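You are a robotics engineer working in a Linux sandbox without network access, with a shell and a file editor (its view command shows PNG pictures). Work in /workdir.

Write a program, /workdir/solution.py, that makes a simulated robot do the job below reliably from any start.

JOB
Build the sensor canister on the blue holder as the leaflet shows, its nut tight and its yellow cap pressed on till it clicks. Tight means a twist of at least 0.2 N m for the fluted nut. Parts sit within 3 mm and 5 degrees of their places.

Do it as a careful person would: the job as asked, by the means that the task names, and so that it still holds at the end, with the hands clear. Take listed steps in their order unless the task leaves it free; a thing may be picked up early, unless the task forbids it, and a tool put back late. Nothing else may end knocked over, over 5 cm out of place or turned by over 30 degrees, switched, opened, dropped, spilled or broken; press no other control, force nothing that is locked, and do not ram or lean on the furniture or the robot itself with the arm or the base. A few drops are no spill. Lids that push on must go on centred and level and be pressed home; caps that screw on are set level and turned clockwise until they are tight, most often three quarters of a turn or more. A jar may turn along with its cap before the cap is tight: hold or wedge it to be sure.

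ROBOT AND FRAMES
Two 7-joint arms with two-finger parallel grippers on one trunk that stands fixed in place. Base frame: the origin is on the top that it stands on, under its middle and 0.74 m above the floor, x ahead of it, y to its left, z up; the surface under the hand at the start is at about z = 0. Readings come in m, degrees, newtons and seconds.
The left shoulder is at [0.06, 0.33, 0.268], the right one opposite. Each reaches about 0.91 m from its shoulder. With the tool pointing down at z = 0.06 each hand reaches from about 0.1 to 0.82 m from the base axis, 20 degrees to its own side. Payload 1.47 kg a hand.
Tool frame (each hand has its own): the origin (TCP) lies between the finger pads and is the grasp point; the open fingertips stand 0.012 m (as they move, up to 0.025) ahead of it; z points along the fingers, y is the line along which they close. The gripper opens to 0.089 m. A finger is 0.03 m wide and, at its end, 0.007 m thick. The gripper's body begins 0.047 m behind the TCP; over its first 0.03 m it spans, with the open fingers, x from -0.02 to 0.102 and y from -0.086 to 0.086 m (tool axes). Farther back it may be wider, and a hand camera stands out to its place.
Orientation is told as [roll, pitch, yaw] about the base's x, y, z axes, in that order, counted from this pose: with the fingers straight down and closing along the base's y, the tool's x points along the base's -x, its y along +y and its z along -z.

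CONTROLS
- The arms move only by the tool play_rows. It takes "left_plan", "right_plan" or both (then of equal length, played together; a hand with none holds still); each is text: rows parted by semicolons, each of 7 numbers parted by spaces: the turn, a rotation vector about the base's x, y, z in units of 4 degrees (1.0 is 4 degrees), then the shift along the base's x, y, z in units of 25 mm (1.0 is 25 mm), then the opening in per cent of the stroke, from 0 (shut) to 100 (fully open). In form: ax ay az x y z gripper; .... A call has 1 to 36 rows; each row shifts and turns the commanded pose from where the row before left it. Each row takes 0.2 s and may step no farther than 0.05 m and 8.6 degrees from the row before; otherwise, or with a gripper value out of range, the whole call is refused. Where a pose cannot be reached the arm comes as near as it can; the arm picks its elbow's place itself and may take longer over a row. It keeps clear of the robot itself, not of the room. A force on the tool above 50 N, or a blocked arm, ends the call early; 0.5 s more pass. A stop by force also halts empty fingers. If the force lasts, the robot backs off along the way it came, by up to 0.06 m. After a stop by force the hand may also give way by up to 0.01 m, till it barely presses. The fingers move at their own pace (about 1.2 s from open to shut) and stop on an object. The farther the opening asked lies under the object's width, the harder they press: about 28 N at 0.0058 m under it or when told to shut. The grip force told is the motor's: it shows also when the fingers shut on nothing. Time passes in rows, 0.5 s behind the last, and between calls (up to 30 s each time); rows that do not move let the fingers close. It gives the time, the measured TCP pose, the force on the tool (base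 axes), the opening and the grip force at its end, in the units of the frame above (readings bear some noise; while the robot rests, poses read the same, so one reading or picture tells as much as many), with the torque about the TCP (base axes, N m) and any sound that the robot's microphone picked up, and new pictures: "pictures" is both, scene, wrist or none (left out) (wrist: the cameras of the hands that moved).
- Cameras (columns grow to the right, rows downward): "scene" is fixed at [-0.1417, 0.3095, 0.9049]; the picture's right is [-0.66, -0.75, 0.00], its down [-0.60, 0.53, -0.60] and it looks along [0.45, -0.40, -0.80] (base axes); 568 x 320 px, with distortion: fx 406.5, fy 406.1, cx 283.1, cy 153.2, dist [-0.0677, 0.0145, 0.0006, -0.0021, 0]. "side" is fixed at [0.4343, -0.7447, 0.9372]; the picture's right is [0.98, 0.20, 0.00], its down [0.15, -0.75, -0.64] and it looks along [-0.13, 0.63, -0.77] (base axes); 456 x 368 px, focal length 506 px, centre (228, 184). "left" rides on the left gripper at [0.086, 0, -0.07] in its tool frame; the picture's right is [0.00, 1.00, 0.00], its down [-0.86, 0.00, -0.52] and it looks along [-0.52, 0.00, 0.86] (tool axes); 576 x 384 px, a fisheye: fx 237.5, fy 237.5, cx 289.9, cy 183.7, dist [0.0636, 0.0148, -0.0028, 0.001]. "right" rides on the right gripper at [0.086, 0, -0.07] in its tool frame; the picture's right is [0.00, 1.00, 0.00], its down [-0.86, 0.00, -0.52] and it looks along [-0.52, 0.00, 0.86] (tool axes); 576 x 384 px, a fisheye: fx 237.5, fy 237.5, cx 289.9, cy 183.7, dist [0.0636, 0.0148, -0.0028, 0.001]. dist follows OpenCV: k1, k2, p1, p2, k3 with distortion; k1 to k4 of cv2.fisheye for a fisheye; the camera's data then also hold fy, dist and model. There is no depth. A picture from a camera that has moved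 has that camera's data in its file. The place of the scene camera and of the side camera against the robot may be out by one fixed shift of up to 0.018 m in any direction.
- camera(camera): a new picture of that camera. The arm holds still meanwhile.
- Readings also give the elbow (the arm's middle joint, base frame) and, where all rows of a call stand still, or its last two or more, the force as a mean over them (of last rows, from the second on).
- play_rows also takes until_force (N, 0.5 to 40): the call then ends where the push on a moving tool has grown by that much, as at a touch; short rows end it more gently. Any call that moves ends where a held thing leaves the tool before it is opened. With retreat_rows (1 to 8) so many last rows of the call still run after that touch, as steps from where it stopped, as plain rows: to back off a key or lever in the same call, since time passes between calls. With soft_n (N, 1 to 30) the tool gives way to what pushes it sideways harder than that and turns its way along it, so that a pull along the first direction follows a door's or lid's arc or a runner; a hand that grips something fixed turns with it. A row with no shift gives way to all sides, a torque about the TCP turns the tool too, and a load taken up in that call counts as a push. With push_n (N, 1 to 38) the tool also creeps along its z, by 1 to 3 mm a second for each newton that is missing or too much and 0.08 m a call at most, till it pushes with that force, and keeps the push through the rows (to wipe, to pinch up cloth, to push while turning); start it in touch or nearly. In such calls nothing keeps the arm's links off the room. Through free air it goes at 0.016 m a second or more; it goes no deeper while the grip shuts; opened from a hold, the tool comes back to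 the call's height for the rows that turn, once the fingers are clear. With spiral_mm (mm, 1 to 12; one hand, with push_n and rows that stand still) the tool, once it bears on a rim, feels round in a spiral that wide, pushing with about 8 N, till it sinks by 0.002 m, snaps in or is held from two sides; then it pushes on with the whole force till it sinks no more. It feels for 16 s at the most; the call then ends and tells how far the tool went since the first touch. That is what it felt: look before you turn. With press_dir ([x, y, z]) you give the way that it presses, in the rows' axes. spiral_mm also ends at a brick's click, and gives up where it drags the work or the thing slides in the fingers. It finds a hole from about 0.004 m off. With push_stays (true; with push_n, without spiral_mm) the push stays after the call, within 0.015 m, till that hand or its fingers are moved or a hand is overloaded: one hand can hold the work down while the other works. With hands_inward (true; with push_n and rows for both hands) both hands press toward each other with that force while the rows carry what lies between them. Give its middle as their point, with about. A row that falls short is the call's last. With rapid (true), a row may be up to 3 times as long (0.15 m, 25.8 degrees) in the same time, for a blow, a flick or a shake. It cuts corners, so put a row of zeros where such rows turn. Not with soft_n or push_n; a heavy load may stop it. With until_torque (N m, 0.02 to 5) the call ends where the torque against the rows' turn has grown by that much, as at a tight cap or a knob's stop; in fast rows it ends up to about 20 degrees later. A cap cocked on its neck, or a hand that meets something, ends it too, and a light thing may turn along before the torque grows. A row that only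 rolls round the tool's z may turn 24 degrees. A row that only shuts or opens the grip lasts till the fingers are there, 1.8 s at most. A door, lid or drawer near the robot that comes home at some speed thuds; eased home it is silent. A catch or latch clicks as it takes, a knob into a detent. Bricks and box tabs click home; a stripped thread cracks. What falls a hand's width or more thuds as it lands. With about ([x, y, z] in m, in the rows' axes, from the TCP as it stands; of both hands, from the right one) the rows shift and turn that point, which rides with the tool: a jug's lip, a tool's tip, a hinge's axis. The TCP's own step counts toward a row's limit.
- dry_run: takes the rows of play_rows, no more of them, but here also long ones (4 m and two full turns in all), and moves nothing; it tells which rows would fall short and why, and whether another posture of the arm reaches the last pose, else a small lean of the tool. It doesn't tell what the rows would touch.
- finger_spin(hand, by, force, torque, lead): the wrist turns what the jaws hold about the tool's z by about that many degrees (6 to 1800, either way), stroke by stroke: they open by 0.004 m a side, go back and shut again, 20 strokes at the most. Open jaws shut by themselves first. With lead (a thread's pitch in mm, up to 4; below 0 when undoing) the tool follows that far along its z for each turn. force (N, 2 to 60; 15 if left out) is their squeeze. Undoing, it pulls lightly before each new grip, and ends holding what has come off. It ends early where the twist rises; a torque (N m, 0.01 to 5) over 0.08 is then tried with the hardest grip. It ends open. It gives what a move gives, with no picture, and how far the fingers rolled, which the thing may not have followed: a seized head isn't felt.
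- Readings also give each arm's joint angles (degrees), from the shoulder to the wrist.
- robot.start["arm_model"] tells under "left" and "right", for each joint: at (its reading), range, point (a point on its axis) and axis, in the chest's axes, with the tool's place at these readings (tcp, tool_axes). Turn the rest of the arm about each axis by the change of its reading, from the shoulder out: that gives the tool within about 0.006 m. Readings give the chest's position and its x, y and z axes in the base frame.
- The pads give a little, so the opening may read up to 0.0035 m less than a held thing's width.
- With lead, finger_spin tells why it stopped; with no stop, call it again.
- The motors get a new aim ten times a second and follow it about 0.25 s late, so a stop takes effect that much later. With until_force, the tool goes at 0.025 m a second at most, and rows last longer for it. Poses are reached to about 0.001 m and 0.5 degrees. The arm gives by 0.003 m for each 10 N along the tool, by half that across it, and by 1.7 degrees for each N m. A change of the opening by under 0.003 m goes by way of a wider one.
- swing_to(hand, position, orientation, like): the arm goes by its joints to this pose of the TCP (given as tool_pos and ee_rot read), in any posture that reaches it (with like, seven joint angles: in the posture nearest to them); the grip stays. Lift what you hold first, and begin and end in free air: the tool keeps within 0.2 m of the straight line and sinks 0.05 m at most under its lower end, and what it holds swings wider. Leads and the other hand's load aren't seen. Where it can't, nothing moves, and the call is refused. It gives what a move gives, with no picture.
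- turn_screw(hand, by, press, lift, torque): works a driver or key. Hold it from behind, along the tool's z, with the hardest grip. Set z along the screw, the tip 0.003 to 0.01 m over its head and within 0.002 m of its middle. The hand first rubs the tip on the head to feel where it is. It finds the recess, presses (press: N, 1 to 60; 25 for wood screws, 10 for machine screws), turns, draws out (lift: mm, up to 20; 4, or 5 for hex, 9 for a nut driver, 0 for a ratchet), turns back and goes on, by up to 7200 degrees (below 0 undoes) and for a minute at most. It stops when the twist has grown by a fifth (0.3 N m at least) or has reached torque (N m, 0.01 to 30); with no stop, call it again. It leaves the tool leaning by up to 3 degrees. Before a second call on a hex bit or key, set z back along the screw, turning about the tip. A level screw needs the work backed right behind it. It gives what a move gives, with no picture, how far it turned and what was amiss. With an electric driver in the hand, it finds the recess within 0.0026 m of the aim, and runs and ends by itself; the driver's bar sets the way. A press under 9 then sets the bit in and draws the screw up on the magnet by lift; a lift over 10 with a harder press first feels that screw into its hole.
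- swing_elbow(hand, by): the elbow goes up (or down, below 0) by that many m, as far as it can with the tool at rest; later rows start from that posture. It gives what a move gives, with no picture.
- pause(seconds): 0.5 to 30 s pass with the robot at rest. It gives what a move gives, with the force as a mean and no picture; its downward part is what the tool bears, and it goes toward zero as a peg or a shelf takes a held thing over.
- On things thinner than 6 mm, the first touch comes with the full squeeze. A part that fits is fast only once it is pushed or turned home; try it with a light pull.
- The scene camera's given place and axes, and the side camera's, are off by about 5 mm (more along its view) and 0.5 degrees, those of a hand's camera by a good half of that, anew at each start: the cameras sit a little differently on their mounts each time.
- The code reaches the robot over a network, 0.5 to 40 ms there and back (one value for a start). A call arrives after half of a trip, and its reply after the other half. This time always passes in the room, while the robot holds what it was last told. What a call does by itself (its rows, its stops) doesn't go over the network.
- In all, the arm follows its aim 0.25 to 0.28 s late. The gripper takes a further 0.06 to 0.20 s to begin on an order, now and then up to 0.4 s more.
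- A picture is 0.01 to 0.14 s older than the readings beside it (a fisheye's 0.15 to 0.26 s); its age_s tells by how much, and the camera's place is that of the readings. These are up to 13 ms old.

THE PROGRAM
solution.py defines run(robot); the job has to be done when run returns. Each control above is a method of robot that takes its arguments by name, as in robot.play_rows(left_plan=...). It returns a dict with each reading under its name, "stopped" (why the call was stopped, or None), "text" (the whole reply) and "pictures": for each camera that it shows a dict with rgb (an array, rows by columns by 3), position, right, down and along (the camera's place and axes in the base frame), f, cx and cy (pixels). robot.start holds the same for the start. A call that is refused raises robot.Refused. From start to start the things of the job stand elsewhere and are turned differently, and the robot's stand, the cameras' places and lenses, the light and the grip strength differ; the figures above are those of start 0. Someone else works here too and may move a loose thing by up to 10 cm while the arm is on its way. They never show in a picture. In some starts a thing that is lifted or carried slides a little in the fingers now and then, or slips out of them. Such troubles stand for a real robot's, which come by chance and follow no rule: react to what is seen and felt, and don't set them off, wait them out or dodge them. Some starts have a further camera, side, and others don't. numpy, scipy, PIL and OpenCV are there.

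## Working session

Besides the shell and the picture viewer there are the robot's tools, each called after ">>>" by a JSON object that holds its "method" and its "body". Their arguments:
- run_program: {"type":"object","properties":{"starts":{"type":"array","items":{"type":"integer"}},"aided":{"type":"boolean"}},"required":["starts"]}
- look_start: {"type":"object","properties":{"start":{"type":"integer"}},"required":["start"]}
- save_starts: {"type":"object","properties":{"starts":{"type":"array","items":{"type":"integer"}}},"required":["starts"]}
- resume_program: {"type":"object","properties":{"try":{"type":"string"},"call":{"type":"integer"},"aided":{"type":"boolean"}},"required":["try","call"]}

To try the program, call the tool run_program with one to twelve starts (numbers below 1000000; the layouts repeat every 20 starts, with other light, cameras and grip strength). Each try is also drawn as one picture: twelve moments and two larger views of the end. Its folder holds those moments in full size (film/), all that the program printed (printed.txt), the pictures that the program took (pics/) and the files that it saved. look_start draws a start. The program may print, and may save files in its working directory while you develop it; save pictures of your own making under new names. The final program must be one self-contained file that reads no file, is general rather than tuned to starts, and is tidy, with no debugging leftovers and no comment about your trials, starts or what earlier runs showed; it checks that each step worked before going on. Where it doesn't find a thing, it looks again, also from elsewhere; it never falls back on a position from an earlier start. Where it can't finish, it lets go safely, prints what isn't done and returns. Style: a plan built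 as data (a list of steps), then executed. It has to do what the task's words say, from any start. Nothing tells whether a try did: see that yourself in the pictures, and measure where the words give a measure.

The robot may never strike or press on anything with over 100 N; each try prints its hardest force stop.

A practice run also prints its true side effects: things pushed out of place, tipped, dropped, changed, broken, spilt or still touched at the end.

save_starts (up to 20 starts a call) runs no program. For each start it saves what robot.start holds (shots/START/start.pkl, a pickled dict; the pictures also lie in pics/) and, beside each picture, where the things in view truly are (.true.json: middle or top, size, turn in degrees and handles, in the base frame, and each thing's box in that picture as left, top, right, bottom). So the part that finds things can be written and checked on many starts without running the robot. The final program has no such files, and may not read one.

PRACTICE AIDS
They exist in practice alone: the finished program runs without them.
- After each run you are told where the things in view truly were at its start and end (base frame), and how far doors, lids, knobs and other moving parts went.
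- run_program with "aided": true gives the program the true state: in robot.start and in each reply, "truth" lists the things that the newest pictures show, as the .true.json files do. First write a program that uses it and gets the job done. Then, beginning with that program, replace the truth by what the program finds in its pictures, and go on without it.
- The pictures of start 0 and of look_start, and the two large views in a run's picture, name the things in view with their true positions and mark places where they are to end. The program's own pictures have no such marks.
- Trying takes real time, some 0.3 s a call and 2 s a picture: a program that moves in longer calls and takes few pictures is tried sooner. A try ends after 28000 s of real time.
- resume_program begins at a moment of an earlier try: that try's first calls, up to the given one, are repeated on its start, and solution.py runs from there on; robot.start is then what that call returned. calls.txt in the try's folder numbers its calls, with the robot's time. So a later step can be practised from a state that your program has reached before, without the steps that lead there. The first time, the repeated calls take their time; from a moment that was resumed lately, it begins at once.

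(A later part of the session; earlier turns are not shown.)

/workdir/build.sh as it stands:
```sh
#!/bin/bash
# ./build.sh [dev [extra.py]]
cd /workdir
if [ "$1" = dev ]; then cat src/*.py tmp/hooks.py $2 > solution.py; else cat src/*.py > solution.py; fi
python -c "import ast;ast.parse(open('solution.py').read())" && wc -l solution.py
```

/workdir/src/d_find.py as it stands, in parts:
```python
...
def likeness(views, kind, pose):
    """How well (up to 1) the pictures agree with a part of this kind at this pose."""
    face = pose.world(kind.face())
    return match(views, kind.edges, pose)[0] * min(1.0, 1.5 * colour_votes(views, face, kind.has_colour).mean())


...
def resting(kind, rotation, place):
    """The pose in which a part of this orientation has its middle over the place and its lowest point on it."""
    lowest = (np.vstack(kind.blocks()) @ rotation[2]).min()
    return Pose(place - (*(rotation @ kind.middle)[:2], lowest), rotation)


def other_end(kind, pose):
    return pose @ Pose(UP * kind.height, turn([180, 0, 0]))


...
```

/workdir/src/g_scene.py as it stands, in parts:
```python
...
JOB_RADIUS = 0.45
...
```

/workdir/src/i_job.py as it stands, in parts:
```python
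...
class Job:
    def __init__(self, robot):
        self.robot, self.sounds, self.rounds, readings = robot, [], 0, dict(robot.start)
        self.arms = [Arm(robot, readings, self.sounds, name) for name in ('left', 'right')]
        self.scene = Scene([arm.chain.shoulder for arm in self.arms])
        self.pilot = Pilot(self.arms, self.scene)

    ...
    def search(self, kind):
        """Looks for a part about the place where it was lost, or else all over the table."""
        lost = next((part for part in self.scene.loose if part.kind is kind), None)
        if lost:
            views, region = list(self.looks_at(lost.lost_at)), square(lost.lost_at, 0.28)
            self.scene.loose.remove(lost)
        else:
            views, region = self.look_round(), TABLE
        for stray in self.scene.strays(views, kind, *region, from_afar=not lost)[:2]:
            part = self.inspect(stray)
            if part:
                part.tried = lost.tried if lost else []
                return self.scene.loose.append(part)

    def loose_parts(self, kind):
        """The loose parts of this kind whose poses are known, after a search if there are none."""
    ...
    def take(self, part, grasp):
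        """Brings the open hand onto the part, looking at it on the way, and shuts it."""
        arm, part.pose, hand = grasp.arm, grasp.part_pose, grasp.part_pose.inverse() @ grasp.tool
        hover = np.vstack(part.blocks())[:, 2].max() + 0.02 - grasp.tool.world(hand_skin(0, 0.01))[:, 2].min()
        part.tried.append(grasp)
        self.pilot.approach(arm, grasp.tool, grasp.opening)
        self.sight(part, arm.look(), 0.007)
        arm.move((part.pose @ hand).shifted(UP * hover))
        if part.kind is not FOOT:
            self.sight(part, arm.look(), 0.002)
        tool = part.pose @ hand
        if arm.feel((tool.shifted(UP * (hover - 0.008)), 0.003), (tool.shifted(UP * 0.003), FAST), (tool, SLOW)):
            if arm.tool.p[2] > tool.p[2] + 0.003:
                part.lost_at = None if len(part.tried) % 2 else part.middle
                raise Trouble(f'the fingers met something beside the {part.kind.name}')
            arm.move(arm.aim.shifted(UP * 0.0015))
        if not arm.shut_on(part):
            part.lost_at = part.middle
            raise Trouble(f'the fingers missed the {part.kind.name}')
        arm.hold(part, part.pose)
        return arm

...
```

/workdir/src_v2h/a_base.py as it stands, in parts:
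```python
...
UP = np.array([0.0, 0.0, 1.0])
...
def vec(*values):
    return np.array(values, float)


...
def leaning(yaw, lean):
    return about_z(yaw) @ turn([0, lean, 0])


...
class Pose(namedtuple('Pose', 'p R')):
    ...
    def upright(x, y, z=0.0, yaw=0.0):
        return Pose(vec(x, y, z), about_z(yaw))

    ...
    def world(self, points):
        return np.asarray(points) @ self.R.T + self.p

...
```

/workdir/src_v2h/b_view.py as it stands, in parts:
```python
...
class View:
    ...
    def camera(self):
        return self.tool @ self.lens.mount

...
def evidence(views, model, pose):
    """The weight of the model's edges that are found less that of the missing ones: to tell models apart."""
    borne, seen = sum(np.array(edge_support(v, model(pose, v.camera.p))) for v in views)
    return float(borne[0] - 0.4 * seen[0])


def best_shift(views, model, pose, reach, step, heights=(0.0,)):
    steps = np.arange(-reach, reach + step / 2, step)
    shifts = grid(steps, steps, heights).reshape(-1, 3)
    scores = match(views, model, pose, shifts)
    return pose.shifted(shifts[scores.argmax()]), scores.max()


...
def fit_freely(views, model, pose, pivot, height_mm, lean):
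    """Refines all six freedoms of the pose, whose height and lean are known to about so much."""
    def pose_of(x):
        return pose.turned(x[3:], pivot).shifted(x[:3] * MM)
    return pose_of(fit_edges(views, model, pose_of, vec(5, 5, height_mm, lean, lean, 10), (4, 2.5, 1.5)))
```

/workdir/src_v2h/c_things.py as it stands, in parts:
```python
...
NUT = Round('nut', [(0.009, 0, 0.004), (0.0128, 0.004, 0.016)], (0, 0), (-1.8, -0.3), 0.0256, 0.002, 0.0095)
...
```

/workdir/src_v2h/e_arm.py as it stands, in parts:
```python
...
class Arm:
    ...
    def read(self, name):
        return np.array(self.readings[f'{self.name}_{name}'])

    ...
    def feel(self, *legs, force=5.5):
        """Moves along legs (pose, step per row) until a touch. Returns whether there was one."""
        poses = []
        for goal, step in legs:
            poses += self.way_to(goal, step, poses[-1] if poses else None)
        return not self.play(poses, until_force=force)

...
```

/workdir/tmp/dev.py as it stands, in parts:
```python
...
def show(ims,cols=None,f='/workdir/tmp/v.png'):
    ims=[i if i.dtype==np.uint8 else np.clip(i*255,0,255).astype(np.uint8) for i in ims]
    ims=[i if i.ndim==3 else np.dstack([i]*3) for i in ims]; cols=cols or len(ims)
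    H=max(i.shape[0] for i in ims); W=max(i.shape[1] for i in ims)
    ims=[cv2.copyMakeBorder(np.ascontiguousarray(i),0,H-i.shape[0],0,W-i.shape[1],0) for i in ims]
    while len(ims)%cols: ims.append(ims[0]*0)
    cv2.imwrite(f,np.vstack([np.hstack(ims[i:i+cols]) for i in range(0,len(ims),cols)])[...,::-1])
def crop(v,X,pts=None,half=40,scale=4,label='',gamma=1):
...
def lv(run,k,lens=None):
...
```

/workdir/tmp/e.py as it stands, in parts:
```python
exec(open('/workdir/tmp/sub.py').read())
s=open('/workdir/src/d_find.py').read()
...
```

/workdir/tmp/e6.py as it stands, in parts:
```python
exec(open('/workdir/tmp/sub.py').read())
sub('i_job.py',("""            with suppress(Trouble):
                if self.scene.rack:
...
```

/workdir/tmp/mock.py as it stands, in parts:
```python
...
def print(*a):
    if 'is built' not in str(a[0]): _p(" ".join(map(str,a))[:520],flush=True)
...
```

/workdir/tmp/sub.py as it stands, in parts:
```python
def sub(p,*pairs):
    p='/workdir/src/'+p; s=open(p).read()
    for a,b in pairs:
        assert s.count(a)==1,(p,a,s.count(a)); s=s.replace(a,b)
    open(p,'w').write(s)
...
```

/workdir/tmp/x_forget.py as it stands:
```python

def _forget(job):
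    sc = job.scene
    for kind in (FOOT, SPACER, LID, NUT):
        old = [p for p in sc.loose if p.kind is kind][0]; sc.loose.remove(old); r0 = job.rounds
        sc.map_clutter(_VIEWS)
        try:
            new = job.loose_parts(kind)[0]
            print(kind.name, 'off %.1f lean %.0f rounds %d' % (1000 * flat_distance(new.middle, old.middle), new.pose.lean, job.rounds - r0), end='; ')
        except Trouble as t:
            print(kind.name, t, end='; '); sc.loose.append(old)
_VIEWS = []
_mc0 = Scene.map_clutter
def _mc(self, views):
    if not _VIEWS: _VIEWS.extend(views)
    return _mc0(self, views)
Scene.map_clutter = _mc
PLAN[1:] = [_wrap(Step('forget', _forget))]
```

>>> {"method": "run_program", "body": {"starts": [117,48,13,3,16,10], "aided": true}}

```text
start 117: the program ran to its end; ended at 266 s after 111 calls; force stops 0; side effects: none; picture: runs/031_start117/film.png
truly, at the start (base frame, m): canister foot middle [0.174, 0.247, 0.079], turned 90.0 degrees; ballast disc middle [0.266, 0.209, 0.006], turned 88.0 degrees; ballast disc middle [0.275, -0.011, 0.006], turned 105.0 degrees; nylon spacer middle [0.419, 0.021, 0.005], turned -86.0 degrees; ring battery middle [0.435, -0.106, 0.007], turned -104.0 degrees; logger board middle [0.406, 0.1, 0.006], turned 126.0 degrees; force stave middle [0.392, -0.2, 0.054], turned -90.0 degrees; force stave middle [0.392, -0.255, 0.054], turned -90.0 degrees; force stave middle [0.392, -0.31, 0.054], turned -90.0 degrees; force stave middle [0.452, -0.2, 0.054], turned -90.0 degrees; force stave middle [0.452, -0.255, 0.054], turned -90.0 degrees; force stave middle [0.452, -0.31, 0.054], turned -90.0 degrees; canister lid middle [0.242, -0.228, 0.012], turned -11.0 degrees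; fluted nut middle [0.209, -0.055, 0.008], turned -123.0 degrees; marker cap middle [0.533, -0.381, 0.008], turned 53.0 degrees; leaflet middle [0.624, -0.043, 0.133], turned -89.0 degrees
truly, at the end (base frame, m): canister foot middle [0.174, 0.247, 0.079], turned 90.0 degrees; ballast disc middle [0.266, 0.209, 0.006], turned 88.0 degrees; ballast disc middle [0.275, -0.011, 0.006], turned 105.0 degrees; nylon spacer middle [0.419, 0.021, 0.005], turned -86.0 degrees; ring battery middle [0.435, -0.106, 0.007], turned -104.0 degrees; logger board middle [0.406, 0.1, 0.006], turned 126.0 degrees; force stave middle [0.392, -0.2, 0.054], turned -90.0 degrees; force stave middle [0.392, -0.255, 0.054], turned -90.0 degrees; force stave middle [0.392, -0.31, 0.054], turned -90.0 degrees; force stave middle [0.452, -0.2, 0.054], turned -90.0 degrees; force stave middle [0.452, -0.255, 0.054], turned -90.0 degrees; force stave middle [0.452, -0.31, 0.054], turned -90.0 degrees; canister lid middle [0.242, -0.228, 0.012], turned -11.0 degrees; fluted nut middle [0.209, -0.055, 0.008], turned -123.0 degrees; marker cap middle [0.533, -0.381, 0.008], turned 53.0 degrees; tennis ball middle [0.307, -0.41, 0.037], turned -59.0 degrees
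foot off 1.1 lean 0 rounds 2; spacer off 0.3 lean 0 rounds 2; lid off 0.3 lean 0 rounds 2; nut off 0.4 lean 0 rounds 2; sim 266 spirals []
The canister is built.

start 48: the program ran to its end; ended at 260 s after 112 calls; force stops 0; side effects: none; picture: runs/031_start48/film.png
truly, at the start (base frame, m): canister foot middle [0.205, -0.061, 0.079], turned 148.0 degrees; ballast disc middle [0.177, 0.16, 0.006], turned 113.0 degrees; ballast disc middle [0.432, -0.067, 0.006], turned 9.0 degrees; nylon spacer middle [0.441, 0.019, 0.005], turned 132.0 degrees; ring battery middle [0.326, 0.201, 0.007], turned 51.0 degrees; logger board middle [0.38, 0.066, 0.006], turned -149.0 degrees; force stave middle [0.392, -0.2, 0.054], turned -90.0 degrees; force stave middle [0.392, -0.255, 0.054], turned -90.0 degrees; force stave middle [0.392, -0.31, 0.054], turned -90.0 degrees; force stave middle [0.452, -0.2, 0.054], turned -90.0 degrees; force stave middle [0.452, -0.255, 0.054], turned -90.0 degrees; force stave middle [0.452, -0.31, 0.054], turned -90.0 degrees; canister lid middle [0.592, -0.306, 0.012], turned -29.0 degrees; fluted nut middle [0.309, 0.066, 0.008], turned 146.0 degrees; marker cap middle [0.212, -0.178, 0.008], turned -141.0 degrees; leaflet middle [0.602, 0.008, 0.133], turned -85.0 degrees
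truly, at the end (base frame, m): canister foot middle [0.205, -0.061, 0.079], turned 148.0 degrees; ballast disc middle [0.177, 0.16, 0.006], turned 113.0 degrees; ballast disc middle [0.432, -0.067, 0.006], turned 9.0 degrees; nylon spacer middle [0.441, 0.019, 0.005], turned 132.0 degrees; ring battery middle [0.326, 0.201, 0.007], turned 51.0 degrees; logger board middle [0.38, 0.066, 0.006], turned -149.0 degrees; force stave middle [0.392, -0.2, 0.054], turned -90.0 degrees; force stave middle [0.392, -0.255, 0.054], turned -90.0 degrees; force stave middle [0.392, -0.31, 0.054], turned -90.0 degrees; force stave middle [0.452, -0.2, 0.054], turned -90.0 degrees; force stave middle [0.452, -0.255, 0.054], turned -90.0 degrees; force stave middle [0.452, -0.31, 0.054], turned -90.0 degrees; canister lid middle [0.592, -0.306, 0.012], turned -29.0 degrees; fluted nut middle [0.309, 0.066, 0.008], turned 146.0 degrees; marker cap middle [0.212, -0.178, 0.008], turned -141.0 degrees; leaflet middle [0.602, 0.008, 0.133], turned -85.0 degrees
foot off 0.8 lean 0 rounds 2; spacer off 0.4 lean 1 rounds 2; lid off 0.4 lean 1 rounds 2; nut off 0.3 lean 1 rounds 2; sim 260 spirals []
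The canister is built.

start 13: the program ran to its end; ended at 242 s after 111 calls; force stops 0; side effects: none; picture: runs/031_start13/film.png
truly, at the start (base frame, m): canister foot middle [0.253, 0.077, 0.079], turned -41.0 degrees; ballast disc middle [0.409, 0.162, 0.006], turned 143.0 degrees; ballast disc middle [0.207, 0.231, 0.006], turned 155.0 degrees; nylon spacer middle [0.407, -0.268, 0.005], turned 24.0 degrees; ring battery middle [0.176, -0.055, 0.007], turned -145.0 degrees; logger board middle [0.388, -0.126, 0.006], turned 150.0 degrees; force stave middle [0.292, -0.25, 0.054], turned -90.0 degrees; force stave middle [0.292, -0.305, 0.054], turned -90.0 degrees; force stave middle [0.292, -0.36, 0.054], turned -90.0 degrees; force stave middle [0.352, -0.25, 0.054], turned -90.0 degrees; force stave middle [0.352, -0.305, 0.054], turned -90.0 degrees; force stave middle [0.352, -0.36, 0.054], turned -90.0 degrees; canister lid middle [0.152, -0.149, 0.012], turned -102.0 degrees; fluted nut middle [0.217, -0.322, 0.008], turned 132.0 degrees; marker cap middle [0.195, -0.388, 0.008], turned 159.0 degrees; tennis ball middle [0.287, -0.557, 0.037], turned -113.0 degrees
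truly, at the end (base frame, m): canister foot middle [0.253, 0.077, 0.079], turned -41.0 degrees; ballast disc middle [0.409, 0.162, 0.006], turned 143.0 degrees; ballast disc middle [0.207, 0.231, 0.006], turned 155.0 degrees; nylon spacer middle [0.407, -0.268, 0.005], turned 24.0 degrees; ring battery middle [0.176, -0.055, 0.007], turned -145.0 degrees; logger board middle [0.388, -0.126, 0.006], turned 150.0 degrees; force stave middle [0.292, -0.25, 0.054], turned -90.0 degrees; force stave middle [0.292, -0.305, 0.054], turned -90.0 degrees; force stave middle [0.292, -0.36, 0.054], turned -90.0 degrees; force stave middle [0.352, -0.25, 0.054], turned -90.0 degrees; force stave middle [0.352, -0.305, 0.054], turned -90.0 degrees; force stave middle [0.352, -0.36, 0.054], turned -90.0 degrees; canister lid middle [0.152, -0.149, 0.012], turned -102.0 degrees; fluted nut middle [0.217, -0.322, 0.008], turned 132.0 degrees; marker cap middle [0.195, -0.388, 0.008], turned 159.0 degrees; tennis ball middle [0.287, -0.557, 0.037], turned -113.0 degrees
foot off 0.1 lean 0 rounds 2; spacer off 0.1 lean 2 rounds 2; lid off 0.3 lean 0 rounds 2; nut off 0.6 lean 2 rounds 2; sim 242 spirals []
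The canister is built.

start 3: the program ran to its end; ended at 252 s after 106 calls; force stops 0; side effects: none; picture: runs/031_start3/film.png
truly, at the start (base frame, m): canister foot middle [0.415, 0.118, 0.079], turned -159.0 degrees; ballast disc middle [0.417, 0.0, 0.006], turned 49.0 degrees; ballast disc middle [0.279, 0.15, 0.006], turned 150.0 degrees; nylon spacer middle [0.419, -0.114, 0.005], turned 36.0 degrees; ring battery middle [0.349, 0.324, 0.007], turned -32.0 degrees; logger board middle [0.181, 0.033, 0.006], turned -18.0 degrees; force stave middle [0.392, -0.2, 0.054], turned -90.0 degrees; force stave middle [0.392, -0.255, 0.054], turned -90.0 degrees; force stave middle [0.392, -0.31, 0.054], turned -90.0 degrees; force stave middle [0.452, -0.2, 0.054], turned -90.0 degrees; force stave middle [0.452, -0.255, 0.054], turned -90.0 degrees; force stave middle [0.452, -0.31, 0.054], turned -90.0 degrees; canister lid middle [0.272, -0.394, 0.012], turned 141.0 degrees; fluted nut middle [0.085, -0.22, 0.008], turned -43.0 degrees; marker cap middle [0.192, -0.207, 0.008], turned -42.0 degrees; tennis ball middle [0.503, -0.421, 0.037], turned -82.0 degrees
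truly, at the end (base frame, m): canister foot middle [0.415, 0.118, 0.079], turned -159.0 degrees; ballast disc middle [0.417, 0.0, 0.006], turned 49.0 degrees; ballast disc middle [0.279, 0.15, 0.006], turned 150.0 degrees; nylon spacer middle [0.419, -0.114, 0.005], turned 36.0 degrees; ring battery middle [0.349, 0.324, 0.007], turned -32.0 degrees; logger board middle [0.181, 0.033, 0.006], turned -18.0 degrees; force stave middle [0.392, -0.2, 0.054], turned -90.0 degrees; force stave middle [0.392, -0.255, 0.054], turned -90.0 degrees; force stave middle [0.392, -0.31, 0.054], turned -90.0 degrees; force stave middle [0.452, -0.2, 0.054], turned -90.0 degrees; force stave middle [0.452, -0.255, 0.054], turned -90.0 degrees; force stave middle [0.452, -0.31, 0.054], turned -90.0 degrees; canister lid middle [0.272, -0.394, 0.012], turned 141.0 degrees; fluted nut middle [0.085, -0.22, 0.008], turned -43.0 degrees; marker cap middle [0.192, -0.207, 0.008], turned -42.0 degrees; cracked roller middle [0.247, -0.51, 0.007], turned -90.0 degrees
foot off 0.9 lean 0 rounds 2; spacer off 0.2 lean 0 rounds 2; lid off 0.4 lean 0 rounds 2; nut off 0.1 lean 180 rounds 2; sim 252 spirals []
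The canister is built.

start 16: the program ran to its end; ended at 264 s after 111 calls; force stops 0; side effects: none; picture: runs/031_start16/film.png
truly, at the start (base frame, m): canister foot middle [0.509, -0.176, 0.079], turned -3.0 degrees; ballast disc middle [0.379, 0.043, 0.006], turned -143.0 degrees; ballast disc middle [0.307, -0.001, 0.006], turned 33.0 degrees; nylon spacer middle [0.301, -0.072, 0.005], turned 128.0 degrees; ring battery middle [0.312, -0.283, 0.007], turned -6.0 degrees; logger board middle [0.428, -0.11, 0.006], turned 45.0 degrees; force stave middle [0.56, -0.288, 0.054], turned -45.0 degrees; force stave middle [0.599, -0.327, 0.054], turned -45.0 degrees; force stave middle [0.638, -0.366, 0.054], turned -45.0 degrees; force stave middle [0.602, -0.246, 0.054], turned -45.0 degrees; force stave middle [0.641, -0.285, 0.054], turned -45.0 degrees; force stave middle [0.68, -0.324, 0.054], turned -45.0 degrees; canister lid middle [0.253, -0.13, 0.012], turned 126.0 degrees; fluted nut middle [0.295, -0.435, 0.008], turned 134.0 degrees; marker cap middle [0.468, -0.378, 0.008], turned -149.0 degrees; leaflet middle [0.626, -0.01, 0.133], turned -45.0 degrees
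truly, at the end (base frame, m): canister foot middle [0.509, -0.176, 0.079], turned -3.0 degrees; ballast disc middle [0.379, 0.043, 0.006], turned -143.0 degrees; ballast disc middle [0.307, -0.001, 0.006], turned 33.0 degrees; nylon spacer middle [0.301, -0.072, 0.005], turned 128.0 degrees; ring battery middle [0.312, -0.283, 0.007], turned -6.0 degrees; logger board middle [0.428, -0.11, 0.006], turned 45.0 degrees; force stave middle [0.56, -0.288, 0.054], turned -45.0 degrees; force stave middle [0.599, -0.327, 0.054], turned -45.0 degrees; force stave middle [0.638, -0.366, 0.054], turned -45.0 degrees; force stave middle [0.602, -0.246, 0.054], turned -45.0 degrees; force stave middle [0.641, -0.285, 0.054], turned -45.0 degrees; force stave middle [0.68, -0.324, 0.054], turned -45.0 degrees; canister lid middle [0.253, -0.13, 0.012], turned 126.0 degrees; fluted nut middle [0.295, -0.435, 0.008], turned 134.0 degrees; marker cap middle [0.468, -0.378, 0.008], turned -149.0 degrees; cracked roller middle [0.677, -0.61, 0.007], turned -45.0 degrees
foot off 0.6 lean 0 rounds 2; spacer off 0.1 lean 1 rounds 2; lid off 0.4 lean 0 rounds 2; nut off 0.3 lean 2 rounds 2; sim 264 spirals []
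The canister is built.

start 10: the program ran to its end; ended at 263 s after 114 calls; force stops 0; side effects: none; picture: runs/031_start10/film.png
truly, at the start (base frame, m): canister foot middle [0.318, 0.115, 0.079], turned -134.0 degrees; ballast disc middle [0.201, 0.026, 0.006], turned -5.0 degrees; ballast disc middle [0.313, 0.231, 0.006], turned -135.0 degrees; nylon spacer middle [0.15, -0.165, 0.005], turned 153.0 degrees; ring battery middle [0.401, 0.273, 0.007], turned 122.0 degrees; logger board middle [0.267, 0.299, 0.006], turned 47.0 degrees; force stave middle [0.342, -0.2, 0.054], turned -90.0 degrees; force stave middle [0.342, -0.255, 0.054], turned -90.0 degrees; force stave middle [0.342, -0.31, 0.054], turned -90.0 degrees; force stave middle [0.402, -0.2, 0.054], turned -90.0 degrees; force stave middle [0.402, -0.255, 0.054], turned -90.0 degrees; force stave middle [0.402, -0.31, 0.054], turned -90.0 degrees; canister lid middle [0.152, 0.118, 0.012], turned -127.0 degrees; fluted nut middle [0.407, -0.048, 0.008], turned -96.0 degrees; marker cap middle [0.248, -0.302, 0.008], turned -76.0 degrees; leaflet middle [0.578, -0.06, 0.133], turned -90.0 degrees
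truly, at the end (base frame, m): canister foot middle [0.318, 0.115, 0.079], turned -134.0 degrees; ballast disc middle [0.201, 0.026, 0.006], turned -5.0 degrees; ballast disc middle [0.313, 0.231, 0.006], turned -135.0 degrees; nylon spacer middle [0.15, -0.165, 0.005], turned 153.0 degrees; ring battery middle [0.401, 0.273, 0.007], turned 122.0 degrees; logger board middle [0.267, 0.299, 0.006], turned 47.0 degrees; force stave middle [0.342, -0.2, 0.054], turned -90.0 degrees; force stave middle [0.342, -0.255, 0.054], turned -90.0 degrees; force stave middle [0.342, -0.31, 0.054], turned -90.0 degrees; force stave middle [0.402, -0.2, 0.054], turned -90.0 degrees; force stave middle [0.402, -0.255, 0.054], turned -90.0 degrees; force stave middle [0.402, -0.31, 0.054], turned -90.0 degrees; canister lid middle [0.152, 0.118, 0.012], turned -127.0 degrees; fluted nut middle [0.407, -0.048, 0.008], turned -96.0 degrees; marker cap middle [0.248, -0.302, 0.008], turned -76.0 degrees; leaflet middle [0.578, -0.06, 0.133], turned -90.0 degrees
foot off 0.7 lean 0 rounds 2; spacer off 0.2 lean 2 rounds 2; lid off 0.4 lean 0 rounds 2; nut off 0.2 lean 1 rounds 2; sim 263 spirals []
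The canister is built.
```

```bash
cd /workdir && ./build.sh >/dev/null
sed -n 58,134p src/c_things.py; sed -n 182,190p src/c_things.py; python - <<'E'
exec(open('/workdir/tmp/dev.py').read())
r='031_start3'; ks=sorted(int(f[-7:-4]) for f in glob.glob(f'runs/{r}/v*.pkl'))[-3:]
V=[lv(r,k) for k in ks]; print(ks,[v.d['where'] for v in V],[v.camera.p for v in V])
c=vec(0.085,-0.22,0)
for rot in (leaning(0,0),leaning(0,180)):
    near=[v for v in V if 'inspect' in v.d['where']]
    p=best_shift(near,NUT.edges,resting(NUT,rot,c),0.003,0.0015)[0]; p=fit_freely(near,NUT.edges,p,p.world(NUT.middle),0.3,1); print(round(p.lean),evidence(near,NUT.edges,p),likeness(near,NUT,p))
show([crop(v,c+UP*.008,None,25,6,gamma=2) for v in V])
E
```

```text
class Round(namedtuple('Round', 'name drums tint brightness width pinch under', defaults=[None])):
    """A round part: its drums (radius, bottom, top) from below, its tint (warm, green), its range of brightness
    against the table's, and its width at the height where the fingertips pinch it. If its ends differ,
    fingertips that come from its underside pinch it up to under."""

    @property
    def body(self):
        return max(self.drums)

    @property
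    def radius(self):
        return self.body[0]

    @property
    def height(self):
        return self.drums[-1][2]

    @property
    def middle(self):
        return UP * np.mean(self.body[1:])

    def has_colour(self, c):
        warm, green = c[..., 0] - c[..., 2], c[..., 1] - (c[..., 0] + c[..., 2]) / 2
        slack = 0.13 + 0.35 * np.hypot(*self.tint)
        low, high = self.brightness
        return ((np.hypot(warm - self.tint[0], 1.6 * (green - self.tint[1])) < slack)
                & (low < c.mean(-1)) & (c.mean(-1) < high))

    def upside_down(self):
        """The part as the fingers find it when it stands on its head."""
        radius, bottom, _ = self.body
        drums = [(radius, 0, self.height - bottom)]
        return self._replace(drums=drums, width=2 * radius, pinch=self.height - self.under)

    def marks(self, eye):
        """Edges on the end that faces eye."""
        if eye[2] > 0:
            return circle(BORE, self.height, 16, float(self is not CAP))
        return join(circle(BORE, 0, 16), circle(self.radius - 0.0025, 0, 36, float(self is LID)))

    def edges(self, pose, eye):
        eye = pose.local(eye)
        edges = join(self.marks(eye), *(drum_edges(*size, eye) for size in self.drums))
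        return moved(in_sight(edges, eye, self.drums), pose)

    def blocks(self):
        return [drum(*size) for size in self.drums]

    def face(self):
        """Points at which the part shows its colour."""
        radius, _, top = self.drums[-1]
        return circle((radius + BORE) / 2, top, 16).points

    def rests(self):
        """Orientations in which the part may come to rest."""
        ends = (0, 180) if self.under else (0,)
        return ([leaning(0, lean) for lean in ends] + [leaning(yaw, 90) for yaw in range(0, 180 * len(ends), 12)]
                + [leaning(yaw, lean + 20) for lean in ends for yaw in range(0, 360, 30)])


class Foot(Round):
    """The foot: a hexagonal boss, a drum with six slots, the first on its x axis, and the rod."""

    def marks(self, eye):
        arc = circle(0.030, FOOT_TOP, 60)
        slot = join(line([0.0214, -0.009, FOOT_TOP], [0.0214, 0.009, FOOT_TOP], 5),
                    Edges(*(field[[-3, -1, 1, 3]] for field in arc)),
                    *(line([0.0235, y, FOOT_TOP], [0.026, y, FOOT_TOP], 2) for y in (-0.0118, 0.0118)))
        sixth = slot if eye[2] > FOOT_TOP else line([0.015, -0.006, 0], [0.015, 0.006, 0], 4, float(eye[2] < 0))
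        return join(*(moved(sixth, Pose.upright(0, 0, 0, yaw)) for yaw in range(0, 360, 60)))

    def blocks(self):
        return [drum(0.0175, 0, 0.008), drum(*self.body)] + [
            drum(ROD_RADIUS, z, min(z + 0.02, ROD_LENGTH)) for z in np.arange(FOOT_TOP, ROD_LENGTH, 0.02)]

BOARD = Round('logger board', [(0.019, 0, 0.003), (0.012, 0.003, 0.012)], (-0.1, 0.37), (-1.3, 0), 0.024, 0.0045, 0.006)
LID = Round('lid', [(0.033, 0, 0.010), (0.014, 0.010, 0.023)], (0, 0), (-0.5, 1.0), 0.028, 0.0125, 0.011)
NUT = Round('nut', [(0.009, 0, 0.004), (0.0128, 0.004, 0.016)], (0, 0), (-1.8, -0.3), 0.0256, 0.002, 0.0095)
CAP = Round('cap', [(0.009, 0, 0.016)], (0.85, 0.28), (-0.9, 0.5), 0.018, 0.002, 0.007)
STAVE = Stave('stave', 0.1, 0.007, 0.076)

STAVE_WIDTH = 0.021
STAVE_PADS = grid([0.0], [-0.002, 0.002], [0.028, 0.05, 0.072]).reshape(-1, 3)
STAVE_SECTION = vec((-3.5, -10.4), (1.5, -10.4), (3.3, 0), (1.5, 10.4), (-3.5, 10.4)) * MM
[102, 104, 106] ['_forget/loose_parts/search/inspect/looks_at', '_forget/loose_parts/search/inspect/looks_at', '_forget/loose_parts/search/inspect/looks_at'] [array([ 0.2 , -0.17,  0.41]), array([ 0.08, -0.09,  0.41]), array([ 0.1 , -0.22,  0.41])]
6 62.75919487953186 0.9019346954112505
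180 88.16329613272099 0.8286731150881641
```

View /workdir/tmp/v.png

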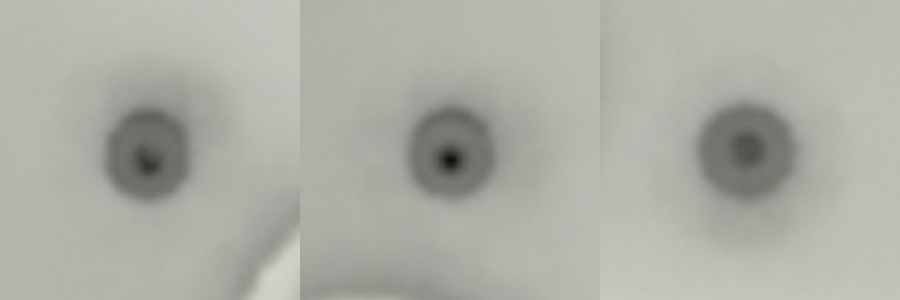

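```bash
cd /workdir && python - <<'E'
exec(open('/workdir/tmp/sub.py').read())
sub('i_job.py',("""            if part:
                part.tried = lost.tried if lost else []
""","""            if part:
                if part.on_its_head and kind not in self.touched:
                    part.pose = other_end(kind, part.pose)
                part.tried = lost.tried if lost else []
"""),("""        self.robot, self.sounds, self.rounds, readings = robot, [], 0, dict(robot.start)
""","""        self.robot, self.sounds, self.touched, self.rounds, readings = robot, [], [], 0, dict(robot.start)
"""),("""        tool = part.pose @ hand
        if arm.feel(""","""        tool = part.pose @ hand
        self.touched.append(part.kind)
        if arm.feel("""),('''        """Looks for a part about the place where it was lost, or else all over the table."""
''','''        """Looks for a part about the place where it was lost, or else all over the table.
        Only a part that the fingers have touched can have come to stand on its head."""
'''))
E
./build.sh; cat src/e_arm.py; for s in 110 113; do cat runs/030_start$s/printed.txt; grep -n "finger_spin" runs/030_start$s/calls.txt | cut -c1-250; done
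```

```text
2108 solution.py


# ---------------------------------------------------------------- the arms

STROKE = 0.089
MAX_ROWS = 36


class Slip(Trouble):
    """A part has left the fingers."""


class Chain:
    """An arm's kinematics."""

    LINK_RADII = vec(0.075, 0.075, 0.075, 0.07, 0.055, 0.045, 0.075)

    def __init__(self, model, chest):
        self.at, self.limits = np.array(model['at']), np.array(model['range'])
        self.points, self.axes = chest.world(model['point']), unit(np.array(model['axis'])) @ chest.R.T
        self.tool = chest @ Pose(vec(*model['tcp']), Rotation.from_matrix(np.transpose(model['tool_axes'])).as_matrix())
        self.shoulder = self.points[0]

    def forward(self, joints):
        """The tool's pose, a point on each joint's axis, and those axes."""
        frame, points, axes = Pose.upright(0, 0), [], []
        for point, axis, angle in zip(self.points, self.axes, joints - self.at):
            points.append(frame.world(point))
            axes.append(frame.R @ axis)
            rotation = turn(axis * angle)
            frame = frame @ Pose(point - rotation @ point, rotation)
        return frame @ self.tool, np.array(points), np.array(axes)

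    def solve(self, pose, near=None):
        """Joint angles for the pose, or None: near the given ones, else well inside their range with the elbow up."""
        upright = vec(bearing(pose.p - self.shoulder) * self.axes[0, 2], 0, 0, 110, 0, 70, 0)
        joints, free = np.array(upright if near is None else near), [0, 1, 3, 4, 5, 6]
        for _ in range(40):
            tool, points, axes = self.forward(joints)
            miss = np.r_[pose.p - tool.p, 0.3 * np.radians(turn_between(tool.R, pose.R))]
            if np.linalg.norm(miss) < 1e-4:
                if near is not None:
                    return joints
                joints[6] = wrap(joints[6])
                inside = (joints > self.limits[:, 0] + 6) & (joints < self.limits[:, 1] - 6)
                return joints if inside.all() and joints[3] > 25 and abs(joints[4]) < 110 else None
            jacobian = np.vstack([np.cross(axes, tool.p - points).T, 0.3 * axes.T])[:, free]
            step = np.degrees(jacobian.T @ np.linalg.solve(jacobian @ jacobian.T + 1e-4 * np.eye(6), miss))
            joints[free] += step * min(1, 25 / (np.abs(step[:5]).max() + 1e-9))
        return None

    def links(self, joints):
        """The tool's pose, and balls (x, y, z, radius) that cover the arm from its shoulder to its palm."""
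        tool, points, _ = self.forward(joints)
        hand = tool.world([[0, 0, -0.22], [0, 0, -0.15], [0.02, 0, -0.08]])
        knots = np.c_[np.vstack([points[[0, 2, 3, 4]], hand]), self.LINK_RADII]
        return tool, np.vstack([np.linspace(a, b, n, endpoint=False)
                                for a, b, n in zip(knots, knots[1:], (5, 1, 8, 2, 2, 1))] + [knots[-1]])


class Arm:
    """One arm with its gripper and camera; the readings and the sounds heard are shared by both arms."""

    def __init__(self, robot, readings, sounds, name):
        self.robot, self.readings, self.sounds, self.name = robot, readings, sounds, name
        chest = Pose(vec(*readings['chest position']), np.transpose(readings['chest axes']))
        self.chain = Chain(readings['arm_model'][name], chest)
        self.lens = Lens(readings['pictures'][name])
        self.aim, self.opening, self.load, self.load_width = self.tool, STROKE, None, 0.0

    def read(self, name):
        return np.array(self.readings[f'{self.name}_{name}'])

    @property
    def tool(self):
        rotation = Rotation.from_euler('xyz', self.read('ee_rot'), degrees=True).as_matrix()
        return Pose(self.read('tool_pos'), rotation @ FINGERS_DOWN)

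    @property
    def gap(self):
        return float(self.read('finger_gap'))

    @property
    def joints(self):
        return self.read('joint angles')

    @property
    def load_pose(self):
        return self.tool @ self.load.grip

    def placing(self, pose, lift=0.0):
        """The tool's pose that puts the held part at this pose, lifted by so much."""
        return pose.shifted(UP * lift) @ self.load.grip.inverse()

    def call(self, control, goal, **arguments):
        """Runs a control that is to end at goal. Returns whether the hand got there."""
        start, reply = self.tool, control(**arguments)
        self.readings.update(reply)
        self.sounds += re.findall('heard: (.*)', reply['text'])
        tool = self.tool
        arrived = (not reply['stopped'] and np.linalg.norm(tool.p - goal.p) < 0.006
                   and np.linalg.norm(turn_between(tool.R, goal.R)) < 3)
        self.aim = goal if arrived else tool
        if self.load and (self.gap < self.load_width - 0.003 or 'left the tool' in (reply['stopped'] or '')):
            part = self.load
            part.lost_at = np.mean([(pose @ part.grip).world(part.kind.middle) for pose in (start, tool)], axis=0)
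            self.release()
            raise Slip(f'the {part.kind.name} slipped out of the fingers')
        return arrived

    def play(self, poses, **options):
        """Plays one row to each pose. Returns whether the hand got to the last."""
        for first in range(0, len(poses), MAX_ROWS):
            batch = poses[first:first + MAX_ROWS]
            rows = [[*turn_between(a.R, b.R) / 4, *(b.p - a.p) / 0.025, 100 * min(self.opening / STROKE, 1)]
                    for a, b in zip([self.aim] + batch, batch)]
            plan = ';'.join(' '.join(f'{value:.5f}' for value in row) for row in rows)
            if not self.call(self.robot.play_rows, batch[-1], **{f'{self.name}_plan': plan}, **options):
                return False
        return True

    def way_to(self, goal, step, start=None, eased=False):
        """Poses along the straight way to goal, at most step and 8 degrees apart."""
        start = start or self.aim
        shift, rotation = goal.p - start.p, turn_between(start.R, goal.R)
        count = max(np.linalg.norm(shift) / step, np.linalg.norm(rotation) / 8) * (1.6 if eased else 1)
        shares = np.linspace(0, 1, int(count) + 2)[1:]
        return [Pose(start.p + s * shift, turn(s * rotation) @ start.R)
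                for s in ((1 - np.cos(np.pi * shares)) / 2 if eased else shares)]

    def move(self, goal, step=0.04):
        """Moves straight through free air."""
        if not self.play(self.way_to(goal, step, eased=True)):
            raise Trouble(f'the {self.name} arm was stopped on its way')

    def feel(self, *legs, force=5.5):
        """Moves along legs (pose, step per row) until a touch. Returns whether there was one."""
        poses = []
        for goal, step in legs:
            poses += self.way_to(goal, step, poses[-1] if poses else None)
        return not self.play(poses, until_force=force)

    def bear_down(self, poses, **options):
        """Plays rows while pressing down lightly."""
        self.play(poses, push_n=3, press_dir=[0, 0, -1], **options)
        self.aim = Pose(self.tool.p, self.aim.R)

    def feel_round(self):
        """Feels round in a spiral till the held part sinks into an opening."""
        self.bear_down([self.aim] * 2, spiral_mm=6)

    def swing(self, goal, joints):
        """Goes by the joints to goal; where that is refused, in shorter swings, and at last in rows."""
        try:
            arrived = self.call(self.robot.swing_to, goal, hand=self.name, position=goal.p.tolist(),
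                                orientation=roll_pitch_yaw(goal.R @ FINGERS_DOWN), like=joints.tolist())
        except self.robot.Refused:
            if np.abs(joints - self.joints).max() > 45:
                halfway = (self.joints + joints) / 2
                self.swing(self.chain.forward(halfway)[0], halfway)
                return self.swing(goal, joints)
            arrived = self.play(self.way_to(goal, 0.04))
        if not arrived:
            raise Trouble(f'the {self.name} arm was stopped on its way')

    def spin(self, torque, pitch_mm):
        """Turns what is between the fingers clockwise up to this torque. Returns the twist that it reached."""
        self.call(self.robot.finger_spin, self.aim, hand=self.name, by=360, force=20, torque=torque, lead=pitch_mm)
        self.aim, reason = self.tool, self.readings['stopped'] or ''
        told = re.search(r'about ([\d.]+) N m', reason)
        return torque if 'torque asked for' in reason else float(told[1]) if told else 0.0

    def set_fingers(self, opening):
        self.opening = opening
        self.play([self.aim])

    def shut_on(self, part):
        """Shuts the fingers, and opens them again unless they stop at the part's width. Returns whether they did."""
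        opening = self.opening
        self.set_fingers(0)
        if part.kind.width - 0.0035 < self.gap < opening - 0.005:
            return True
        self.set_fingers(opening)
        return False

    def hold(self, part, pose):
        """Notes that the shut fingers hold a part that was at this pose, and have drawn it to their middle."""
        grip = self.tool.inverse() @ pose
        if part.kind is STAVE:
            grip = grip @ Pose.upright(0, 0, 0, wrap(bearing(grip.R[1]) - 90 * (self.gap > 0.014), 180))
        part.grip = grip.shifted(-grip.world(UP * part.kind.pinch) * (0, 1, 0))
        self.load, self.load_width = part, self.gap

    def release(self, room=0.010):
        self.load.grip = self.load = None
        self.set_fingers(self.load_width + room)

    def look(self):
        """A picture of the hand's camera, taken once the arm has come to rest."""
        self.play([self.aim], pictures='wrist')
        return View(self.lens, self.readings['pictures'][self.name]['rgb'], self.tool, self.gap)
tighten the nut: the nut is not tight
The canister is built.
257:257 546.9 s finger_spin
268:268 595.4 s finger_spin
tighten the nut: the nut is not tight
The canister is built.
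255:255 532.5 s finger_spin
266:266 582.5 s finger_spin
```

```bash
cd /workdir && grep -l "nut is not tight" runs/*/log.txt; sed -n 236,270p runs/030_start110/calls.txt | awk '{printf "%s:%s:%s ",$1,$2,substr($4,1,4)}'; echo; grep -h "tighten_nut/spin" runs/02[789]_*/log.txt | sed 's/.*Tz/Tz/; s/ J [-0-9 ]*/ /' | cut -c1-200 | sed 's/[0-9]\+ degrees/N degrees/' | cut -d' ' -f5- | sort | uniq -c | sort -rn | head
```

```text
runs/027_start42/log.txt
runs/028_start40/log.txt
236:475.3:play 237:479.4:play 238:481.1:play 239:484.4:play 240:485.5:play 241:489.6:play 242:491.2:play 243:494.6:play 244:495.7:play 245:499.8:play 246:501.4:play 247:504.8:play 248:506.3:play 249:510.4:play 250:512.1:play 251:515.4:play 252:516.6:play 253:519.4:play 254:520.3:play 255:521.0:play 256:523.5:play 257:546.9:fing 258:548.1:play 259:549.2:play 260:556.3:swin 261:557.2:play 262:558.7:play 263:559.8:play 264:560.6:play 265:561.5:play 266:562.2:play 267:566.7:play 268:595.4:fing 269:596.6:play 270:597.7:play 
      3 fingers rolled: 43.0 strokes: 2 stopped: the twist at the wrist rose to the torque asked for
      2 fingers rolled: 162.0 strokes: 5 stopped: the twist at the wrist rose to the torque asked for
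      1 fingers rolled: 75.0 strokes: 2 stopped: the twist at the wrist rose to the torque asked for
      1 fingers rolled: 74.0 strokes: 2 stopped: the twist at the wrist rose to the torque asked for
      1 fingers rolled: 69.0 strokes: 2 stopped: the twist at the wrist rose to the torque asked for
      1 fingers rolled: 65.0 strokes: 2 stopped: the twist at the wrist rose to the torque asked for
      1 fingers rolled: 53.0 strokes: 2 stopped: the twist at the wrist rose to the torque asked for
      1 fingers rolled: 48.0 strokes: 2 stopped: the twist at the wrist rose to the torque asked for
      1 fingers rolled: 47.0 strokes: 2 stopped: the twist at the wrist rose to the torque asked for
      1 fingers rolled: 45.0 strokes: 2 stopped: the twist at the wrist rose to the torque asked for
```

```bash
cd /workdir && for r in 027_start42 028_start40; do echo $r; grep "tighten_nut" runs/$r/log.txt | grep -i "stopped\|spin" | sed 's/ p .* Tz/ Tz/; s/ J [-0-9 ]*/ /' | cut -c1-260; done; grep -h "tighten_nut/spin" runs/02[789]_*/log.txt | sed 's/.*rolled: //' | awk '{printf "%s ",$1}'
```

```text
027_start42
#251 t543.6 w1186 r tighten_nut Tz -0.04 gap 26.1 stopped in row 12 (right hand): the torque grew by the amount asked; the commanded pose is now the measured one
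#255 t571.0 w1301 r tighten_nut/spin Tz -0.01 gap 39.1 fingers rolled: 360.0 strokes: 3
#262 t584.8 w1328 r tighten_nut Tz -0.14 gap 26.2 stopped in row 2 (right hand): the torque grew by the amount asked; the commanded pose is now the measured one
#266 t619.0 w1449 r tighten_nut/spin Tz 0.04 gap 38.8 fingers rolled: 208.0 strokes: 4 stopped: it turns too hard, or the strokes slip, at about 0.28 N m
028_start40
#302 t607.7 w1087 r tighten_nut Tz -0.06 gap 26.2 stopped in row 12 (right hand): the torque grew by the amount asked; the commanded pose is now the measured one
#306 t644.7 w1186 r tighten_nut/spin Tz 0.02 gap 39.4 fingers rolled: 360.0 strokes: 4
#313 t655.2 w1201 r tighten_nut Tz -0.06 gap 25.9 stopped in row 2 (right hand): the torque grew by the amount asked; the commanded pose is now the measured one
#317 t688.7 w1283 r tighten_nut/spin Tz 0.00 gap 39.3 fingers rolled: 189.0 strokes: 4 stopped: it turns too hard, or the strokes slip, at about 0.28 N m
26.0 360.0 208.0 163.0 210.0 171.0 163.0 214.0 53.0 34.0 74.0 360.0 189.0 43.0 33.0 164.0 200.0 75.0 163.0 162.0 208.0 43.0 45.0 65.0 153.0 69.0 18.0 48.0 162.0 43.0 174.0 47.0 163.0 
```

```bash
cd /workdir && sed -i 's/hand=self.name, by=360, force=20/hand=self.name, by=720, force=20/' src/e_arm.py && ./build.sh && awk 'length>120' solution.py | wc -l; python -m pyflakes solution.py 2>&1 | head; grep -n "open(\|pickle\|truth\|_log" solution.py | head; cp solution.py tmp/solution_v2i.py; cp -r src src_v2i; md5sum solution.py; time python tmp/mock.py 17 2>&1 | tail -3
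```

```text
2108 solution.py
0
python3.13: No module named pyflakes
3992f61665ecaa4bdf66143dda7a850f  solution.py
17 sim 505 cpu 7.6 Lfoo-16 Rdis ~r Rdis Rspa Rbat Rboa Rsta Rsta Rsta Rsta Rsta Rsta Rlid-8 Rnut Rcap
real	0m8.443s
user	0m8.083s
sys	0m0.322s
```

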